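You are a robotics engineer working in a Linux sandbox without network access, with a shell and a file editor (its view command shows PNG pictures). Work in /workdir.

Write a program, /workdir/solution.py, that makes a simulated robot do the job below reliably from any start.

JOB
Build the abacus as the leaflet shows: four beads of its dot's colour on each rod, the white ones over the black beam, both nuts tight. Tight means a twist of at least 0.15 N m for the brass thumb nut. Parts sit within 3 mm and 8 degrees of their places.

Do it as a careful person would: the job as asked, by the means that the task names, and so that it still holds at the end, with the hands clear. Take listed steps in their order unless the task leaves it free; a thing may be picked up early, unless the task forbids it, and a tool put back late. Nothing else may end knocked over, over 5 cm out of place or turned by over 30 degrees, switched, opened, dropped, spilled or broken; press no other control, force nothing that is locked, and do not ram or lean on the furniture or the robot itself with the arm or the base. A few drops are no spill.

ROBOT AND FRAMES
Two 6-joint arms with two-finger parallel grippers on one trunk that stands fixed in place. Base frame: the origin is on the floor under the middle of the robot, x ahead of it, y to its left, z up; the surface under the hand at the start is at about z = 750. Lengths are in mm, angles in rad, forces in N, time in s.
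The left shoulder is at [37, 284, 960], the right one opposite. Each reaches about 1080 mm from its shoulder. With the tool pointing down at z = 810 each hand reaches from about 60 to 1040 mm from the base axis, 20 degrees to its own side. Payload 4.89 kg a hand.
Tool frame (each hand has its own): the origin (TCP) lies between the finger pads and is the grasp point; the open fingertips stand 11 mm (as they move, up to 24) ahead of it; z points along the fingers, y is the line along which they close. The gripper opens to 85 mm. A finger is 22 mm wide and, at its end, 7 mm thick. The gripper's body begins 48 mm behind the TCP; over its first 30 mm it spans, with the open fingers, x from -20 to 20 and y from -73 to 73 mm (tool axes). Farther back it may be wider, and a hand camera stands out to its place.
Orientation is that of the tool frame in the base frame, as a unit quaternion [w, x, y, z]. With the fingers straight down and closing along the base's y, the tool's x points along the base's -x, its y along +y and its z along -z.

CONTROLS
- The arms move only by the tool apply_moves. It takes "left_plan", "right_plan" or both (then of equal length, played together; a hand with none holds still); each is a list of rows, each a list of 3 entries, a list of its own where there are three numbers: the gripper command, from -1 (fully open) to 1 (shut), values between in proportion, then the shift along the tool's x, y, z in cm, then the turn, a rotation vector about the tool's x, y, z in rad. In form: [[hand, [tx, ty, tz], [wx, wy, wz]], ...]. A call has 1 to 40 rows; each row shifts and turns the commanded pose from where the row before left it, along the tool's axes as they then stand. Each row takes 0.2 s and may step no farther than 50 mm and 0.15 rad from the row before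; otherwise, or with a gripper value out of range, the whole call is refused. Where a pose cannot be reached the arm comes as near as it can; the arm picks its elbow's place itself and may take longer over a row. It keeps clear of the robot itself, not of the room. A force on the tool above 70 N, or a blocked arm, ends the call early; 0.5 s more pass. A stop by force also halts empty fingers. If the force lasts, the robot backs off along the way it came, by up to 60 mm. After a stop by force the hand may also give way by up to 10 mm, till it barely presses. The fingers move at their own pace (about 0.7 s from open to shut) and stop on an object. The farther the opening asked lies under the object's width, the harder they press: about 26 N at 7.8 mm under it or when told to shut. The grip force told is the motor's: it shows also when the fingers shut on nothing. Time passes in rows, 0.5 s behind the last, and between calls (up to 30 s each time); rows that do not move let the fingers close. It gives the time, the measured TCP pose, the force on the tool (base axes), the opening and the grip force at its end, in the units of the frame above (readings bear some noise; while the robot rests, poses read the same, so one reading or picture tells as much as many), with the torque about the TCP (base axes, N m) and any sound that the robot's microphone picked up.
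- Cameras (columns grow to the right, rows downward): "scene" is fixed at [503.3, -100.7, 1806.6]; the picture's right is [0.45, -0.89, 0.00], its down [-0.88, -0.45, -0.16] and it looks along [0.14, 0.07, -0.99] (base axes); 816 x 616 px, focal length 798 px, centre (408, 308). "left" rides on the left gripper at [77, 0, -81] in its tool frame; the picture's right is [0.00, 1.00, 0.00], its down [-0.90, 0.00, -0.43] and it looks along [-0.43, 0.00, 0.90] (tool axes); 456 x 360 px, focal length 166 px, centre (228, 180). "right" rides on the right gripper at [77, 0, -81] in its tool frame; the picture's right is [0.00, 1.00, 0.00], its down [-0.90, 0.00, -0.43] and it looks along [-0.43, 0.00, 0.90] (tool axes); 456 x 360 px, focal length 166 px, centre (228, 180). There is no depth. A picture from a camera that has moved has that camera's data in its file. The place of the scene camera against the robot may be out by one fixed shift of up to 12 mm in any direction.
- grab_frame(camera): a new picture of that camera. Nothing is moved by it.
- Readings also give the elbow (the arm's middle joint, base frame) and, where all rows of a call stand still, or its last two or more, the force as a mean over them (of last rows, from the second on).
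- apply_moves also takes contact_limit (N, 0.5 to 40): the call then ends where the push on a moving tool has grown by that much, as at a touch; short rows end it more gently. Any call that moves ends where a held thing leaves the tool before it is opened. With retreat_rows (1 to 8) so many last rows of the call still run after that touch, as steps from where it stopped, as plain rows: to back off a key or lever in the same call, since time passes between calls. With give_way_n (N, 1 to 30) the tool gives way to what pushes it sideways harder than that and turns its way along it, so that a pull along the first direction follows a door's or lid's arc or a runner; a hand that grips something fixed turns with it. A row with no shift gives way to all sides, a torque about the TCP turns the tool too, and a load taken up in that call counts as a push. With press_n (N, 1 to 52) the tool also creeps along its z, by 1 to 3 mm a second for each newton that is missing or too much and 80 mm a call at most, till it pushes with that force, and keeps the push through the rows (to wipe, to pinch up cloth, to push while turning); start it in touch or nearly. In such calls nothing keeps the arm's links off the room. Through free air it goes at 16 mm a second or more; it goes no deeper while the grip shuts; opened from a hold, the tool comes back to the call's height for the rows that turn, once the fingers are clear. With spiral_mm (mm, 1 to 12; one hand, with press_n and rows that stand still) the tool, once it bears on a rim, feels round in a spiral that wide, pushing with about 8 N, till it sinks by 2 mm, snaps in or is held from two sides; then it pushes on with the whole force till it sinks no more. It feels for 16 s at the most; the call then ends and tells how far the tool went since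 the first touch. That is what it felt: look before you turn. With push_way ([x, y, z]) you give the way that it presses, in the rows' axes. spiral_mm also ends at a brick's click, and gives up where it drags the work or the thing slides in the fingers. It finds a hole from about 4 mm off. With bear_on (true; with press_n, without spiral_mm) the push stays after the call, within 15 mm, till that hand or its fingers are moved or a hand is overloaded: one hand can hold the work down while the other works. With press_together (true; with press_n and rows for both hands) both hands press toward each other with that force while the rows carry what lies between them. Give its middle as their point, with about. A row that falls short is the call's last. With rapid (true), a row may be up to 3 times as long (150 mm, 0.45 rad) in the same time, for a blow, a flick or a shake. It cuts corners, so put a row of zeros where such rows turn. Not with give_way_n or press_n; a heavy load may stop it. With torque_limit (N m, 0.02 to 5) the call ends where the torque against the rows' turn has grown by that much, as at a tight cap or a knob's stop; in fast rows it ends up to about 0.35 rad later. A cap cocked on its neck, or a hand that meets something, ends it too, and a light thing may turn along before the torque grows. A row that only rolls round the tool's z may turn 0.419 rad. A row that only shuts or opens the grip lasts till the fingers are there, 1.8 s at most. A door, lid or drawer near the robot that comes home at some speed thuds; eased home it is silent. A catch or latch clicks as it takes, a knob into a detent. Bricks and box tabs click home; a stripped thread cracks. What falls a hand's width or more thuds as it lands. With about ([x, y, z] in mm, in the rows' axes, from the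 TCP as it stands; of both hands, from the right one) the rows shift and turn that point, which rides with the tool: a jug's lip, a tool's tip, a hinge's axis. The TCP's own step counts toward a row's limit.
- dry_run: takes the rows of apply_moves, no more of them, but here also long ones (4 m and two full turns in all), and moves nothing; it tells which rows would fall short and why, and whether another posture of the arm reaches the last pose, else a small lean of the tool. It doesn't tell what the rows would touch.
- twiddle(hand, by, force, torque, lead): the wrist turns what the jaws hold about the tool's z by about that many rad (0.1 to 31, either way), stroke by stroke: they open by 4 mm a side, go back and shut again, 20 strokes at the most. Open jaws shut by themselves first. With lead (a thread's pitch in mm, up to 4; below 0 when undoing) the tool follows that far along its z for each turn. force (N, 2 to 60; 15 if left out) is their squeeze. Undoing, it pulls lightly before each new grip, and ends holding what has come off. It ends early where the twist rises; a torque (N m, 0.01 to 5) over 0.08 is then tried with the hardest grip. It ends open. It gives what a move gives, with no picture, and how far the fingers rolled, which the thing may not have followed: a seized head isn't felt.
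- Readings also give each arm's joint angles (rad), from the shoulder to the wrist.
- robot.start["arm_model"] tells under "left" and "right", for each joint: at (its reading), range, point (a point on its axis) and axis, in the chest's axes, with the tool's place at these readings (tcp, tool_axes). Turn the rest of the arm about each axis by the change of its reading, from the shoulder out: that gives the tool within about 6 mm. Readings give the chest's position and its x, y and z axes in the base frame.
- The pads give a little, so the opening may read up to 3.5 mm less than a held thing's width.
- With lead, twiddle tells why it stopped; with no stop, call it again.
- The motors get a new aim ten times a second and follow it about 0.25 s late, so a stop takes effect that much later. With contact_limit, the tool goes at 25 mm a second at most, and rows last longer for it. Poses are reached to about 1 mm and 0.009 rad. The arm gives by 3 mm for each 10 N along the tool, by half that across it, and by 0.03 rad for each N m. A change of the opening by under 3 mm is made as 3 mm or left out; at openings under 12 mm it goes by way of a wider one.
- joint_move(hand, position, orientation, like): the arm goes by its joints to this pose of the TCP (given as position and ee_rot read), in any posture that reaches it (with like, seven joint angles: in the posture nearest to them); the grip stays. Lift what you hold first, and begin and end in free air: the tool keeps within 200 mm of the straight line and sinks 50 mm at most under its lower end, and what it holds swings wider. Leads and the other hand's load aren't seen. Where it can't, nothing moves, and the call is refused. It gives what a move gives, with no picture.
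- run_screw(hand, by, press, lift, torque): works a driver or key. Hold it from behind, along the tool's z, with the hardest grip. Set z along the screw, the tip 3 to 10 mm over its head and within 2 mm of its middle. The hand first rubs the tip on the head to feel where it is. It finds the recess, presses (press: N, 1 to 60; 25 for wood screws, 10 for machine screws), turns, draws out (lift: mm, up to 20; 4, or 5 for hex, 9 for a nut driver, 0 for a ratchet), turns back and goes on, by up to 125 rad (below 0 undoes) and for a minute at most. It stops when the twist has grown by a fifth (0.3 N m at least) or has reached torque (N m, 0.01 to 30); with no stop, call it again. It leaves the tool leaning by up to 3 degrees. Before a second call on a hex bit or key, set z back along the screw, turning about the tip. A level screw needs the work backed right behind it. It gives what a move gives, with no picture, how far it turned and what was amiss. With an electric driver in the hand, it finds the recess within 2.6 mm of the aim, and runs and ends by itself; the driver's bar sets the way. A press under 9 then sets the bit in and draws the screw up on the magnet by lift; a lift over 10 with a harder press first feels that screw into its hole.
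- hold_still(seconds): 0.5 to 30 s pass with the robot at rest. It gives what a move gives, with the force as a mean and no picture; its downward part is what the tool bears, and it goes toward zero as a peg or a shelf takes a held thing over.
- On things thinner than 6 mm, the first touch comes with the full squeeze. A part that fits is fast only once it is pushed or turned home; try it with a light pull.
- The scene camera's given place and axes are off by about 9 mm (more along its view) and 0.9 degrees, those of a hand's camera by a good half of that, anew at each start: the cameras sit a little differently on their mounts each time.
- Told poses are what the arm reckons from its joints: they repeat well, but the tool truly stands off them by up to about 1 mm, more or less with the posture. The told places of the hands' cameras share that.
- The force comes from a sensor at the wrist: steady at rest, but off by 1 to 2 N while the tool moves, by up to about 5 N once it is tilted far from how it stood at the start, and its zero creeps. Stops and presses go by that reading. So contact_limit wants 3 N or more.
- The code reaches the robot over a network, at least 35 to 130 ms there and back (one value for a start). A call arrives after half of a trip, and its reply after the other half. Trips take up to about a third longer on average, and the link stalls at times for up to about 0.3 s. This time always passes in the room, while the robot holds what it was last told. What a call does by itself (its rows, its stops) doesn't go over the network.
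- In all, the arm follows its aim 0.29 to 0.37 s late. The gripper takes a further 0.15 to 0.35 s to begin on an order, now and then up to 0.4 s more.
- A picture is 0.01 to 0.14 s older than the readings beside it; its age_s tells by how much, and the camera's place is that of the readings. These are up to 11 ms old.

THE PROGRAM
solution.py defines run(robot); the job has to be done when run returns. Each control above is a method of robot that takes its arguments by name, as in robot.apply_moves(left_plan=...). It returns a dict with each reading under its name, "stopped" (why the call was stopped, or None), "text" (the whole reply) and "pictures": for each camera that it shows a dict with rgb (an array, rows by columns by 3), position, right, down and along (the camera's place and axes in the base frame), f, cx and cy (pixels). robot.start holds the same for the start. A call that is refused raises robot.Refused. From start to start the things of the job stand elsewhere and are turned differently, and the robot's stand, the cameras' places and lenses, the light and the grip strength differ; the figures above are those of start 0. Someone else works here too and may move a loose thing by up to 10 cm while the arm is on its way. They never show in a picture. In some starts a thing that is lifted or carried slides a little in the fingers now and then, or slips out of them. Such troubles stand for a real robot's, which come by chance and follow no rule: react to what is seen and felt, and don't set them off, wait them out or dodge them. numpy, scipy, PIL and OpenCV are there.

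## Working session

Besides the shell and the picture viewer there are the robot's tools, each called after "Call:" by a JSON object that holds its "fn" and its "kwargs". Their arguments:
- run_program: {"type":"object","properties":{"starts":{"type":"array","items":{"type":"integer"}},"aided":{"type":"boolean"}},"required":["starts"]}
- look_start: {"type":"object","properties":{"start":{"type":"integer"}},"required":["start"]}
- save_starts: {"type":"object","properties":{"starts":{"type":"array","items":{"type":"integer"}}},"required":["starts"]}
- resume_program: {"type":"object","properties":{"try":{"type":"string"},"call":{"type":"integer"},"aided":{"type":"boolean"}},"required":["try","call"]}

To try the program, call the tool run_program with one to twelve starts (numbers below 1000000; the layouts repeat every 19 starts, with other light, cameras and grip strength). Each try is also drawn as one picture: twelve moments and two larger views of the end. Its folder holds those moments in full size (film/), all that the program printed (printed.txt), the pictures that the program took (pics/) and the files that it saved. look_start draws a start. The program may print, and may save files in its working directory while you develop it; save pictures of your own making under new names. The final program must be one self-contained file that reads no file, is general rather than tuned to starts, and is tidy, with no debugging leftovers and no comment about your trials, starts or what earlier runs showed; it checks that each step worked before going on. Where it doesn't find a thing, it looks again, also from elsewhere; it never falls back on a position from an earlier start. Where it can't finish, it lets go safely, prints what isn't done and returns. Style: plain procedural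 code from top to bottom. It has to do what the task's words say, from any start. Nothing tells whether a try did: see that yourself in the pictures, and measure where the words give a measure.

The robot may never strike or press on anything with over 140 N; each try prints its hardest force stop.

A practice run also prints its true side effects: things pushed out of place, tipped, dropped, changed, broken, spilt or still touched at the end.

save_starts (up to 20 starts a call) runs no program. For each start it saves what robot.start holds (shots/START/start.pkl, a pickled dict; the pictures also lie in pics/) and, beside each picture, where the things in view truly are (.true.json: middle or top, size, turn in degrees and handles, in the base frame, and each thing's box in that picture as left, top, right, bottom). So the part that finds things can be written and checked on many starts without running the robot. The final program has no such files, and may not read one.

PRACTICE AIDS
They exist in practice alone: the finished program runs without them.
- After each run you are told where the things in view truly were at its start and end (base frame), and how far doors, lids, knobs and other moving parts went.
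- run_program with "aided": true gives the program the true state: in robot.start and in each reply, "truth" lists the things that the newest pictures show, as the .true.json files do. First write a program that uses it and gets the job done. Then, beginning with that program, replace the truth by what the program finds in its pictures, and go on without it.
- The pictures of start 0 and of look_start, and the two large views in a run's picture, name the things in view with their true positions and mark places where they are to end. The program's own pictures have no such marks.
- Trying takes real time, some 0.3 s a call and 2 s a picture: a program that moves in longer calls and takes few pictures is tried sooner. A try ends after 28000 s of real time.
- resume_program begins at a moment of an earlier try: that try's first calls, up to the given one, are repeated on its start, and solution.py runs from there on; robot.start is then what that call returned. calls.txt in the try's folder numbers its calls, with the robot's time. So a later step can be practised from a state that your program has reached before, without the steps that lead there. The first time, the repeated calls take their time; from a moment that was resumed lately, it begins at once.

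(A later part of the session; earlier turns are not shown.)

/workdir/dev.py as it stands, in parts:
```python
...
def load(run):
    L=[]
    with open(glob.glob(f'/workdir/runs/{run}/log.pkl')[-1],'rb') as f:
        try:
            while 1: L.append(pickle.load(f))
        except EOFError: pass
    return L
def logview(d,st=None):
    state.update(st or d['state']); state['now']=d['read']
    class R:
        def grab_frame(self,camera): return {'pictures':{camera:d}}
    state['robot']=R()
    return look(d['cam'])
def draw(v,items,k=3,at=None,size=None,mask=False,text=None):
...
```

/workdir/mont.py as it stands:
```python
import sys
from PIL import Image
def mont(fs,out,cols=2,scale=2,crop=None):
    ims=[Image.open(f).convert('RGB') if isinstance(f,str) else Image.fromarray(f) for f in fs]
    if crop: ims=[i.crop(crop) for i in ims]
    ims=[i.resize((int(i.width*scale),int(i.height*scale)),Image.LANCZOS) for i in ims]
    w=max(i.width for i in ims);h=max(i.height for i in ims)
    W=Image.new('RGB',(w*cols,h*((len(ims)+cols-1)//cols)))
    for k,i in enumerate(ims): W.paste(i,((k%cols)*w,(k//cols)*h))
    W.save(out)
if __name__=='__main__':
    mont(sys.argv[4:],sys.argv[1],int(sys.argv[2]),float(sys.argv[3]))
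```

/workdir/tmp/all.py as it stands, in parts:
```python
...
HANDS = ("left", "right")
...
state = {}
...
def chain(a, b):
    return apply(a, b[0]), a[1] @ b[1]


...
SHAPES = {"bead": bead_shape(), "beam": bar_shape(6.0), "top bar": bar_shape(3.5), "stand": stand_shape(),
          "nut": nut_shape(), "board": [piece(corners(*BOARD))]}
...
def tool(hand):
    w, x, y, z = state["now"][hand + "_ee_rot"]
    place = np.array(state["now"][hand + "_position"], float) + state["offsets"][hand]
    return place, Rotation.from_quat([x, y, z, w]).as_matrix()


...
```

View /workdir/runs/011_start6/film.png

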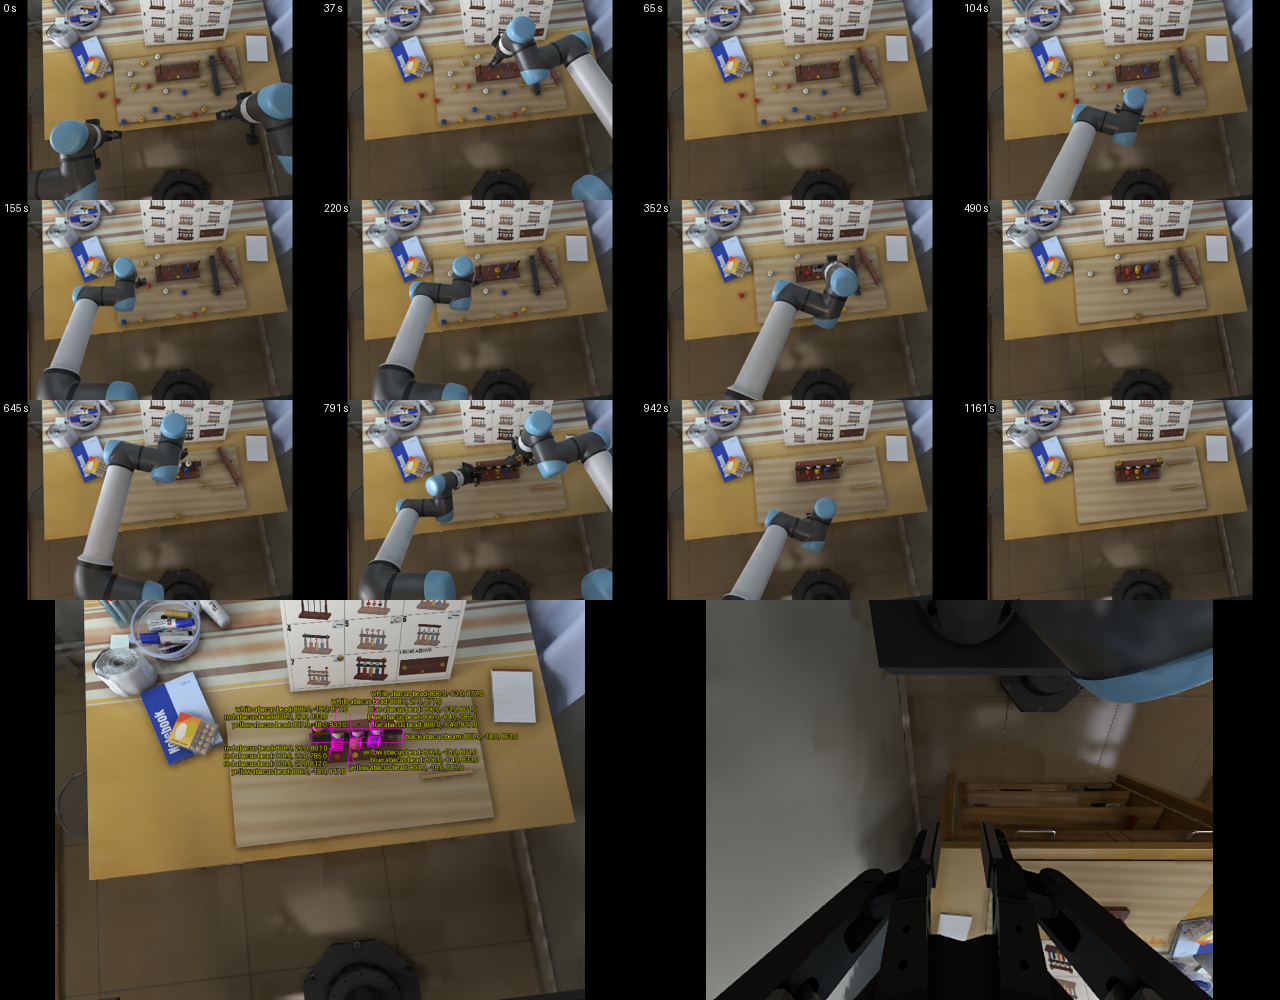

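```bash
cd /workdir && awk 'NR>=146' runs/011_start6/trace.txt | cut -c1-230
```

```text
   490 c307 p65  track_stand = True [808.64 -17.9  777.02] -0.0026 sh 0.76
   490 c307 p65  survey = None be1.19 to0.95 nu1.07 nu1.08 re0.33 wh0.94 nu0.48 wh0.93 bl0.32 wh0.51 wh0.96 wh0.27 wh0.11
   490 c307 p65  bring_stand_near>
   490 c307 p65  bring_stand_near = None 
   490 c307 p65  add> ('beam', 0.0, 86.0)
   490 c307 p65   take> beam/None@[ 770.3 -204.6  770.9] t0 s1.19 ('beam', 0.0, 86.0)
   503 c310 p66    track_stand = True [808.58 -17.25 777.18] -0.0024 sh 0.71
   503 c310 p66    remeasure = True beam/None@[ 770.7 -203.4  773.4] t1 s1.19 last 0.57
   506 c312 p67    remeasure = True beam/None@[ 770.1 -203.5  772.6] t5 s1.19 last 0.57
   515 c317 p67   take = right [ 0.42  0.   18.15] lean -0.0 gap 24.9 R[5. 0. 0.]
   521 c319 p68   measure_grip = True [-0.15 -1.22 17.96] lean -0.3 gap 24.9 sh 0.66
   521 c319 p68   track_stand = True [809.55 -17.55 776.99] -0.0001 sh 0.56
   526 c323 p68   line_up = None err [-0.43 -0.11  0.46]
   541 c329 p69   track_stand = True [808.48 -17.92 776.99] -0.0007 sh 0.75
   541 c329 p69   sits = True sh 0.63 [-0.31  0.02  0.12]
   541 c329 p69  add = None real 478
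   541 c329 p69  add> ('bead', -45.0, 100.0) white
   541 c329 p69   take> bead/white@[902.7  69.7 767. ] t0 s0.94 ('bead', -45.0, 100.0)
   551 c333 p70    track_stand = True [807.43 -19.94 777.24] -0.0024 sh 0.75
   551 c333 p70    remeasure = True bead/white@[901.7  67.7 767. ] t0 s0.94 last 0.81
   554 c335 p71    remeasure = True bead/white@[901.6  67.2 767. ] t0 s0.94 last 0.73
   565 c341 p71   take = left [ 5.78  0.   17.52] lean 7.8 gap 24.1 R[ -4.  -7. -30.]
   568 c343 p72   measure_grip = True [ 5.17 -0.42 15.86] lean 5.9 gap 24.1 sh 0.80
   568 c343 p72   track_stand = True [807.18 -19.55 777.13] -0.0037 sh 0.77
   570 c345 p72   line_up = None err [-0.31  0.4  -0.36]
   580 c351 p73   track_stand = True [806.9  -19.63 777.  ] -0.0030 sh 0.78
   580 c351 p73   sits = True sh 0.85 [-0.06 -0.4   0.4 ]
   580 c351 p73  add = None real 512
   580 c351 p73  add> ('bead', 0.0, 100.0) white
   580 c351 p73   take> bead/white@[718.9  49.3 767. ] t0 s0.93 ('bead', 0.0, 100.0)
   584 c354 p74    track_stand = True [807.94 -19.39 777.09] -0.0032 sh 0.82
   584 c354 p74    remeasure = True bead/white@[718.  48. 767.] t0 s0.93 last 0.89
   586 c356 p75    remeasure = True bead/white@[718.3  47.5 767.1] t0 s0.93 last 0.76
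   595 c362 p75   take = left [-0.84  0.   17.52] lean 0.1 gap 25.5 R[-0. -0.  0.]
   599 c364 p76   measure_grip = True [-1.24 -0.43 17.23] lean 0.8 gap 25.5 sh 0.73
   599 c364 p76   track_stand = True [807.81 -19.54 776.95] -0.0038 sh 0.73
   603 c369 p76   line_up = None err [-0.66 -0.2  -0.27]
   612 c375 p77   track_stand = True [807.26 -19.26 776.95] -0.0022 sh 0.80
   612 c375 p77   sits = True sh 0.77 [-0.12 -0.29  0.04]
   612 c375 p77  add = None real 541
   612 c375 p77  add> ('bead', 45.0, 100.0) white
   612 c375 p77   take> bead/white@[828.3 216.9 767. ] t0 s0.96 ('bead', 45.0, 100.0)
   616 c378 p78    track_stand = True [807.9  -20.18 777.16] -0.0052 sh 0.79
   616 c378 p78    remeasure = True bead/white@[828.1 214.7 767. ] t0 s0.96 last 0.84
   618 c380 p79    remeasure = True bead/white@[828.3 214.5 767.1] t0 s0.96 last 0.74
   628 c386 p79   take = left [-0.24  0.   18.53] lean -0.1 gap 25.5 R[ 0. -0.  0.]
   632 c388 p80   measure_grip = True [-0.98 -0.24 18.04] lean 1.1 gap 25.5 sh 0.75
   632 c388 p80   track_stand = True [807.91 -19.85 776.96] -0.0019 sh 0.80
   637 c393 p80   line_up = None err [ 0.21 -0.32 -0.2 ]
   646 c399 p81   track_stand = True [807.23 -19.76 776.94] -0.0034 sh 0.80
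   646 c399 p81   sits = True sh 0.75 [-0.1   0.    0.06]
   646 c399 p81  add = None real 568
   646 c399 p81  add> ('top bar', 0.0, 130.0)
   646 c399 p81   take> top bar/None@[ 815.1 -282.5  771. ] t4 s0.95 ('top bar', 0.0, 130.0)
   656 c403 p82    track_stand = True [808.45 -16.32 777.14] -0.0047 sh 0.62
   656 c403 p82    remeasure = True top bar/None@[ 815.  -281.5  771.8] t4 s0.95 last 0.61
   658 c405 p83    remeasure = True top bar/None@[ 814.8 -281.6  771.9] t4 s0.95 last 0.54
   669 c412 p83   take = right [ 6.86  0.   20.6 ] lean -0.1 gap 24.4 R[ 4. -2. 21.]
   674 c414 p84   measure_grip = True [ 7.04 -0.92 20.98] lean -0.2 gap 24.4 sh 0.69
   674 c414 p84   track_stand = True [809.35 -17.7  776.99] -0.0039 sh 0.61
   678 c417 p84   line_up = None err [-0.3 -0.2  0.9]
   688 c423 p85   track_stand = True [808.7  -17.65 776.95] 0.0010 sh 0.77
   688 c423 p85   sits = True sh 0.76 [ 0.23 -0.31  0.28]
   688 c423 p85  add = None real 613
   688 c423 p85  add> ('nut', -88.0, 146.0)
   688 c423 p85   take> nut/None@[ 731.1 -140.3  769. ] t0 s1.07 ('nut', -88.0, 146.0)
   692 c426 p86    track_stand = True [809.13 -16.81 777.  ] -0.0025 sh 0.78
   692 c426 p86    remeasure = True nut/None@[ 730.4 -140.7  771.3] t39 s1.07 last 0.62
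   695 c428 p87    remeasure = True nut/None@[ 731.7 -141.1  769.1] t0 s1.07 last 0.22
   698 c430 p88    remeasure = True nut/None@[ 731.5 -141.1  769. ] t0 s1.07 last 0.50
   713 c438 p88   take = right [ 0.01  0.   16.31] lean 0.2 gap 24.9 R[  0.  -0. -15.]
   713 c438 p88   screw_on> right ('nut', -88.0, 146.0)
   716 c440 p89    measure_grip = True [-0.57  0.49 15.8 ] lean 0.0 gap 24.9 sh 0.68
   716 c440 p89    track_stand = True [808.66 -17.8  777.04] -0.0036 sh 0.81
   716 c440 p89    hold_post> left 88.00
   722 c443 p90     track_stand = True [808.18 -20.46 777.19] -0.0056 sh 0.78
   729 c448 p90    hold_post = [-22.5   38.97  10.  ] 
   729 c448 p90    start_nut> right ('nut', -88.0, 146.0)
   730 c450 p91     measure_grip = True [-0.72  0.76 15.58] lean -0.5 gap 24.9 sh 0.69
   730 c450 p91     track_stand = True [808.34 -17.32 777.08] 0.0020 sh 0.69
   733 c453 p91     line_up = None err [-0.07 -0.16  0.16]
   733 c454 p91     ! apply_moves feel_down stopped in row 8 (right hand): the force on the tool changed by as much as was asked; the commanded pose now lies on the row's line, as far along as the tool got None [808.0, -106.8, 947
   735 c455 p91     ! apply_moves g None None [807.3, -107.1, 945.2] F [-3.0, -3.9, 5.3] M [0.04, -0.01, 0.01] gap 24.9 
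   739 c455 p91    start_nut = True 
   739 c456 p91    ! twiddle g None None [806.8, -107.0, 943.1] F [-0.7, -0.4, -0.5] M [0.1, -0.08, -0.02] gap 38.1 12.008
   791 c457 p91    ! twiddle g None None [806.4, -107.0, 940.0] F [-0.3, -0.4, -0.3] M [0.11, -0.02, 0.0] gap 38.1 12.008
   843 c458 p91    ! twiddle g None None [805.8, -107.2, 937.7] F [-0.5, -0.6, -0.1] M [0.12, -0.06, 0.0] gap 37.5 12.008
   895 c459 p91    ! twiddle g the twist at the wrist rose to the torque asked for None [805.3, -107.0, 937.7] F [-0.3, -0.6, 0.2] M [0.12, -0.02, -0.02] gap 37.5 0.314
   918 c464 p91   screw_on = True 
   920 c466 p92   track_stand = True [807.33 -17.79 777.04] -0.0103 sh 0.72
   920 c466 p92   sits = True sh 0.76 [-0.02 -0.22  0.34]
   920 c466 p92  add = None real 1188
   920 c466 p92  add> ('nut', 88.0, 146.0)
   920 c466 p92   take> nut/None@[585.6   2.7 769. ] t0 s1.08 ('nut', 88.0, 146.0)
   929 c470 p93    track_stand = True [807.45 -19.49 776.98] -0.0207 sh 0.86
   929 c470 p93    remeasure = True nut/None@[585.4   1.4 769. ] t0 s1.08 last 0.76
   932 c472 p94    remeasure = True nut/None@[585.4   1.4 769. ] t0 s1.08 last 0.70
   945 c480 p94   take = left [ 0.52  0.   17.21] lean -0.3 gap 24.9 R[-0. -0. -0.]
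   945 c480 p94   screw_on> left ('nut', 88.0, 146.0)
   949 c482 p95    measure_grip = True [ 0.28 -0.12 16.94] lean -0.4 gap 24.9 sh 0.71
   949 c482 p95    track_stand = True [806.84 -19.97 776.98] -0.0127 sh 0.89
   949 c482 p95    hold_post> right -88.00
   955 c485 p96     track_stand = True [807.86 -16.33 777.02] -0.0095 sh 0.70
   962 c489 p96    hold_post = [-22.5  -38.97  10.  ] 
   962 c489 p96    start_nut> left ('nut', 88.0, 146.0)
   963 c491 p97     measure_grip = True [ 0.19 -0.24 16.72] lean -0.7 gap 24.9 sh 0.71
   963 c491 p97     track_stand = True [806.07 -19.2  777.  ] -0.0193 sh 0.76
   966 c495 p97     line_up = None err [0.07 0.24 0.66]
   966 c496 p97     ! apply_moves feel_down stopped in row 9 (left hand): the force on the tool changed by as much as was asked; the commanded pose now lies on the row's line, as far along as the tool got None [808.2, 69.2, 947.4]
   969 c497 p97     ! apply_moves g None None [807.9, 69.0, 947.0] F [-0.1, -1.5, 4.7] M [-0.09, 0.13, 0.04] gap 24.9 
   973 c497 p97    start_nut = True 
   973 c498 p97    ! twiddle g None None [808.3, 70.2, 945.7] F [0.0, 0.4, -0.1] M [-0.09, 0.0, 0.05] gap 38.1 12.008
  1024 c499 p97    ! twiddle g None None [808.4, 69.3, 944.0] F [0.3, 0.2, -0.2] M [-0.04, 0.04, 0.02] gap 38.1 12.008
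  1077 c500 p97    ! twiddle g None None [807.9, 68.7, 942.5] F [0.3, 0.0, -0.1] M [-0.04, 0.04, 0.05] gap 38.1 12.008
  1129 c501 p97    ! twiddle g the twist at the wrist rose to the torque asked for None [809.0, 69.0, 942.6] F [-0.5, 0.1, 0.0] M [-0.04, -0.08, 0.02] gap 37.5 0.681
  1155 c506 p97   screw_on = True 
  1157 c508 p98   track_stand = True [805.48 -18.74 777.03] -0.0260 sh 0.82
  1157 c508 p98   sits = True sh 0.82 [ 0.1  -0.19  0.46]
  1157 c508 p98  add = None real 2044
```

```bash
cd /workdir && n=$(grep -n "add> ('top bar" runs/011_start0/trace.txt | cut -d: -f1); awk -v n=$n 'NR>=n && NR<n+60' runs/011_start0/trace.txt | cut -c1-230; echo; n=$(grep -n "add> ('top bar" runs/011_start9/trace.txt | cut -d: -f1); awk -v n=$n 'NR>=n && NR<n+45' runs/011_start9/trace.txt | cut -c1-230
```

```text
   650 c408 p85  add> ('top bar', 0.0, 130.0)
   650 c408 p85   take> top bar/None@[ 751.  -375.4  771.6] t11 s0.92 ('top bar', 0.0, 130.0)
   654 c411 p86    track_stand = True [757.37 -69.21 777.1 ] 0.0004 sh 0.80
   654 c411 p86    remeasure = True top bar/None@[ 751.7 -377.   768.6] t5 s0.92 last 0.62
   656 c413 p87    remeasure = True top bar/None@[ 752.1 -377.1  768.9] t4 s0.92 last 0.66
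   666 c418 p87   take = right [-0.05  0.   18.21] lean -0.1 gap 25.2 R[ 2. -4. 24.]
   674 c422 p89   measure_grip = True [-1.39 -0.47 19.25] lean -0.3 gap 25.2 sh 0.78
   674 c422 p89   track_stand = False [757.37 -69.21 777.1 ] 0.0004 sh 0.14
   681 c424 p90   track_stand = True [758.23 -70.53 777.02] -0.0034 sh 0.74
   688 c428 p92   measure_grip = True [-1.12 -0.17 19.49] lean -0.2 gap 25.2 sh 0.78
   688 c428 p92   track_stand = False [758.23 -70.53 777.02] -0.0034 sh 0.33
   692 c430 p93   track_stand = True [758.53 -70.05 777.  ] -0.0048 sh 0.76
   699 c434 p95   measure_grip = True [ 1.72 -1.67 19.45] lean -0.3 gap 25.2 sh 0.76
   699 c434 p95   track_stand = False [758.53 -70.05 777.  ] -0.0048 sh 0.13
   703 c436 p96   track_stand = True [758.35 -70.85 777.02] -0.0036 sh 0.76
   707 c440 p98   measure_grip = True [ 1.67 -1.32 19.44] lean -0.3 gap 25.2 sh 0.72
   707 c440 p98   track_stand = False [758.35 -70.85 777.02] -0.0036 sh 0.34
   712 c442 p99   track_stand = True [758.42 -69.94 777.02] -0.0053 sh 0.75
   712 c443 p100   measure_grip = True [-0.74 -1.86 19.78] lean -0.2 gap 25.2 sh 0.73
   712 c443 p100   lay_down> right
   716 c445 p100    ! apply_moves feel_down stopped in row 14 (right hand): the force on the tool changed by as much as was asked; the commanded pose now lies on the row's line, as far along as the tool got None [641.6, -38.0, 787
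   723 c447 p100   lay_down = None 
   723 c447 p100   take> top bar/None@[639.8 -39.6 766.5] t1 s2.00 ('top bar', 0.0, 130.0)
   726 c450 p101    track_stand = True [758.92 -70.4  776.98] -0.0071 sh 0.85
   726 c450 p101    remeasure = True top bar/None@[640.8 -39.5 765.6] t3 s2.00 last 0.92
   730 c452 p102    remeasure = True top bar/None@[640.9 -39.6 765.7] t3 s2.00 last 0.81
   741 c459 p102   take = right [-0.17  0.   18.89] lean 0.2 gap 24.5 R[ -2.   2. -59.]
   751 c463 p104   measure_grip = True [ 2.63 -0.8  19.43] lean 0.2 gap 24.5 sh 0.77
   751 c463 p104   track_stand = False [758.92 -70.4  776.98] -0.0071 sh 0.16
   756 c465 p105   track_stand = True [758.34 -70.56 776.99] -0.0030 sh 0.76
   762 c469 p107   measure_grip = True [ 3.   -0.58 18.74] lean 0.2 gap 24.5 sh 0.76
   762 c469 p107   track_stand = False [758.34 -70.56 776.99] -0.0030 sh 0.36
   768 c471 p108   track_stand = True [758.3 -69.9 777. ] -0.0050 sh 0.77
   774 c475 p110   measure_grip = True [ 2.73 -0.9  19.22] lean 0.2 gap 24.5 sh 0.79
   774 c475 p110   track_stand = False [758.3 -69.9 777. ] -0.0050 sh 0.34
   777 c477 p111   track_stand = True [758.34 -70.66 776.98] -0.0029 sh 0.77
   782 c481 p113   measure_grip = True [ 2.91 -0.68 19.05] lean 0.3 gap 24.5 sh 0.75
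   782 c481 p113   track_stand = False [758.34 -70.66 776.98] -0.0029 sh 0.09
   787 c483 p114   track_stand = True [758.64 -70.06 777.01] -0.0047 sh 0.77
   787 c484 p115   measure_grip = True [ 0.01 -0.91 19.86] lean 0.3 gap 24.5 sh 0.80
   787 c484 p115   lay_down> right
   797 c488 p115   lay_down = None 
   797 c488 p115   take> top bar/None@[640.9 -59.  765.5] t0 s2.00 ('top bar', 0.0, 130.0)
   801 c491 p116    track_stand = True [758.91 -70.13 777.  ] -0.0081 sh 0.82
   801 c491 p116    remeasure = True top bar/None@[640.8 -58.5 765.8] t2 s2.00 last 0.91
   804 c493 p117    remeasure = True top bar/None@[641.  -58.6 765.5] t2 s2.00 last 0.73
   814 c499 p117   take = right [-0.1   0.   19.91] lean 0.1 gap 24.0 R[ -1.   2. -60.]
   824 c503 p119   measure_grip = True [ 0.92 -0.47 20.22] lean 0.4 gap 24.0 sh 0.64
   824 c503 p119   track_stand = False [758.91 -70.13 777.  ] -0.0081 sh 0.35
   828 c505 p120   track_stand = True [758.13 -70.86 777.03] -0.0030 sh 0.74
   834 c509 p122   measure_grip = True [ 1.47 -0.44 20.62] lean 0.4 gap 24.0 sh 0.64
   834 c509 p122   track_stand = False [758.13 -70.86 777.03] -0.0030 sh 0.12
   840 c511 p123   track_stand = True [758.15 -69.78 777.02] -0.0053 sh 0.76
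   846 c515 p125   measure_grip = True [ 2.44 -0.57 20.19] lean 0.2 gap 24.0 sh 0.79
   846 c515 p125   track_stand = False [788.   -57.31 777.  ] 0.0041 sh 0.33
   850 c517 p126   track_stand = False [788.   -57.31 777.  ] 0.0041 sh 0.11
   850 c518 p127   measure_grip = True [ 1.31 -1.56 20.41] lean 0.2 gap 24.0 sh 0.76
   850 c518 p127   lay_down> right
   856 c520 p127    ! apply_moves feel_down stopped in row 11 (right hand): the force on the tool changed by as much as was asked; the commanded pose now lies on the row's line, as far along as the tool got None [683.5, -99.6, 803
   862 c522 p127   lay_down = None 

   906 c520 p109  add> ('top bar', 0.0, 130.0)
   906 c520 p109   take> top bar/None@[ 886.4 -252.3  765.2] t26 s1.24 ('top bar', 0.0, 130.0)
   915 c524 p110    remeasure = True top bar/None@[ 887.7 -251.9  761. ] t24 s1.24 last 0.95
   915 c524 p110   take = None 
   920 c526 p111   track_stand = True [791.06  59.17 777.05] 0.1010 sh 0.80
   920 c526 p111   survey = None to1.26 nu1.02 nu1.01 nu0.55 nu0.51 wh0.08 wh0.41
   920 c526 p111   take> top bar/None@[ 886.2 -252.1  765.9] t26 s1.26 ('top bar', 0.0, 130.0)
   930 c529 p112    remeasure = True top bar/None@[ 887.8 -251.7  760.5] t25 s1.26 last 0.93
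   930 c529 p112   take = None 
   935 c531 p113   track_stand = True [791.07  59.14 777.04] 0.1013 sh 0.79
   935 c531 p113   survey = None to1.26 nu1.02 nu1.03 nu0.50 wh0.38
   935 c531 p113   search> 
   969 c542 p118   search = None 
   969 c542 p118   take> top bar/None@[1078.1  -12.9  771.2] t20 s0.57 ('top bar', 0.0, 130.0)
   975 c545 p119    remeasure = True top bar/None@[1079.6  -54.1  762.3] t37 s0.57 last 0.41
   975 c545 p119   take = None 
   982 c547 p120   track_stand = True [791.06  59.05 777.04] 0.1014 sh 0.78
   982 c547 p120   survey = None to1.26 nu1.02 nu1.01 nu0.56 nu0.51 wh0.21 wh0.27
   982 c547 p120   search> 
  1013 c558 p125   search = None 
  1013 c558 p125   take> top bar/None@[1101.9  -94.9  763.2] t28 s0.60 ('top bar', 0.0, 130.0)
  1018 c561 p126    remeasure = True top bar/None@[1113.3 -133.4  754.7] t28 s0.60 last 0.47
  1018 c561 p126   take = None 
  1023 c563 p127   track_stand = True [791.05  59.12 777.04] 0.1011 sh 0.79
  1023 c563 p127   survey = None to1.26 nu1.02 nu0.99 re0.32 nu0.54 wh0.50 wh0.09 wh0.39
  1023 c563 p127   take> top bar/None@[ 886.2 -252.2  765.8] t26 s1.26 ('top bar', 0.0, 130.0)
  1032 c566 p128    remeasure = True top bar/None@[ 887.7 -251.9  760.5] t25 s1.26 last 0.94
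  1032 c566 p128   take = None 
  1037 c568 p129   track_stand = True [791.06  59.16 777.04] 0.1014 sh 0.79
  1037 c568 p129   survey = None to1.25 nu1.02 nu0.99 re0.31 nu0.57 nu0.51 wh0.17 wh0.23 wh0.53
  1037 c569 p130   track_stand = True [791.1   59.08 777.05] 0.1014 sh 0.80
  1037 c569 p130   survey = None to1.26 nu1.03 nu0.99 nu0.57 nu0.50 wh0.13 wh0.33
  1037 c569 p130   search> 
  1086 c586 p138   search = None 
  1093 c588 p139   track_stand = True [791.05  59.12 777.04] 0.1011 sh 0.79
  1093 c588 p139   survey = None to1.25 nu1.02 nu1.00 nu0.54 nu0.51 wh0.19 wh0.39
  1093 c588 p139   search> 
  1124 c599 p144   search = None 
  1124 c599 p144   take> top bar/None@[1080.7  -11.4  768.2] t23 s0.57 ('top bar', 0.0, 130.0)
  1129 c602 p145    remeasure = False top bar/None@[1080.7  -11.4  768.2] t23 s0.57 last 0.39
  1129 c602 p145   take = None 
  1135 c604 p146   track_stand = True [791.07  59.19 777.04] 0.1010 sh 0.80
  1135 c604 p146   survey = None to1.26 nu1.03 nu1.01 nu0.54 nu0.51 wh0.12 wh0.39
  1135 c605 p147   track_stand = True [791.09  59.03 777.04] 0.1013 sh 0.80
  1135 c605 p147   survey = None to1.25 nu1.02 nu1.00 nu0.55 wh0.10 wh0.38
```

```bash
cd /workdir && cat > v.py <<'E'
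# usage: v.py run k i j ... : draws pictures with the state's outlines
from dev import *
L=load(sys.argv[1]); k=int(sys.argv[2]); ims=[]
for i in map(int,sys.argv[3:]):
    d=L[i]; v=logview(d); items=[]
    if state['stand'] is not None: items.append((state['stand'],SHAPES['stand']))
    for h in HANDS:
        if state['held'][h]: items.append((chain(tool(h),state['held'][h]['grip']),SHAPES[state['held'][h]['kind']]))
    items+=[(t['pose'],SHAPES[t['kind']]) for t in state['things']]
    im=draw(v,items if k>1 else [],k,text='%d %s'%(i,d['tag']))
    if d['cam']=='scene': im=cv2.resize(im,(456*k,360*k),interpolation=cv2.INTER_AREA)
    ims.append(im)
n=min(len(ims),4//k)
while len(ims)%n: ims.append(ims[0]*0)
cv2.imwrite('tmp/a.png',np.vstack([np.hstack(ims[i:i+n]) for i in range(0,len(ims),n)])[...,::-1])
E
python3 v.py 011_start0 2 88 89 91 92; cp tmp/a.png tmp/b.png; python3 v.py 011_start9 2 110 109
```

```text
(no output)
```

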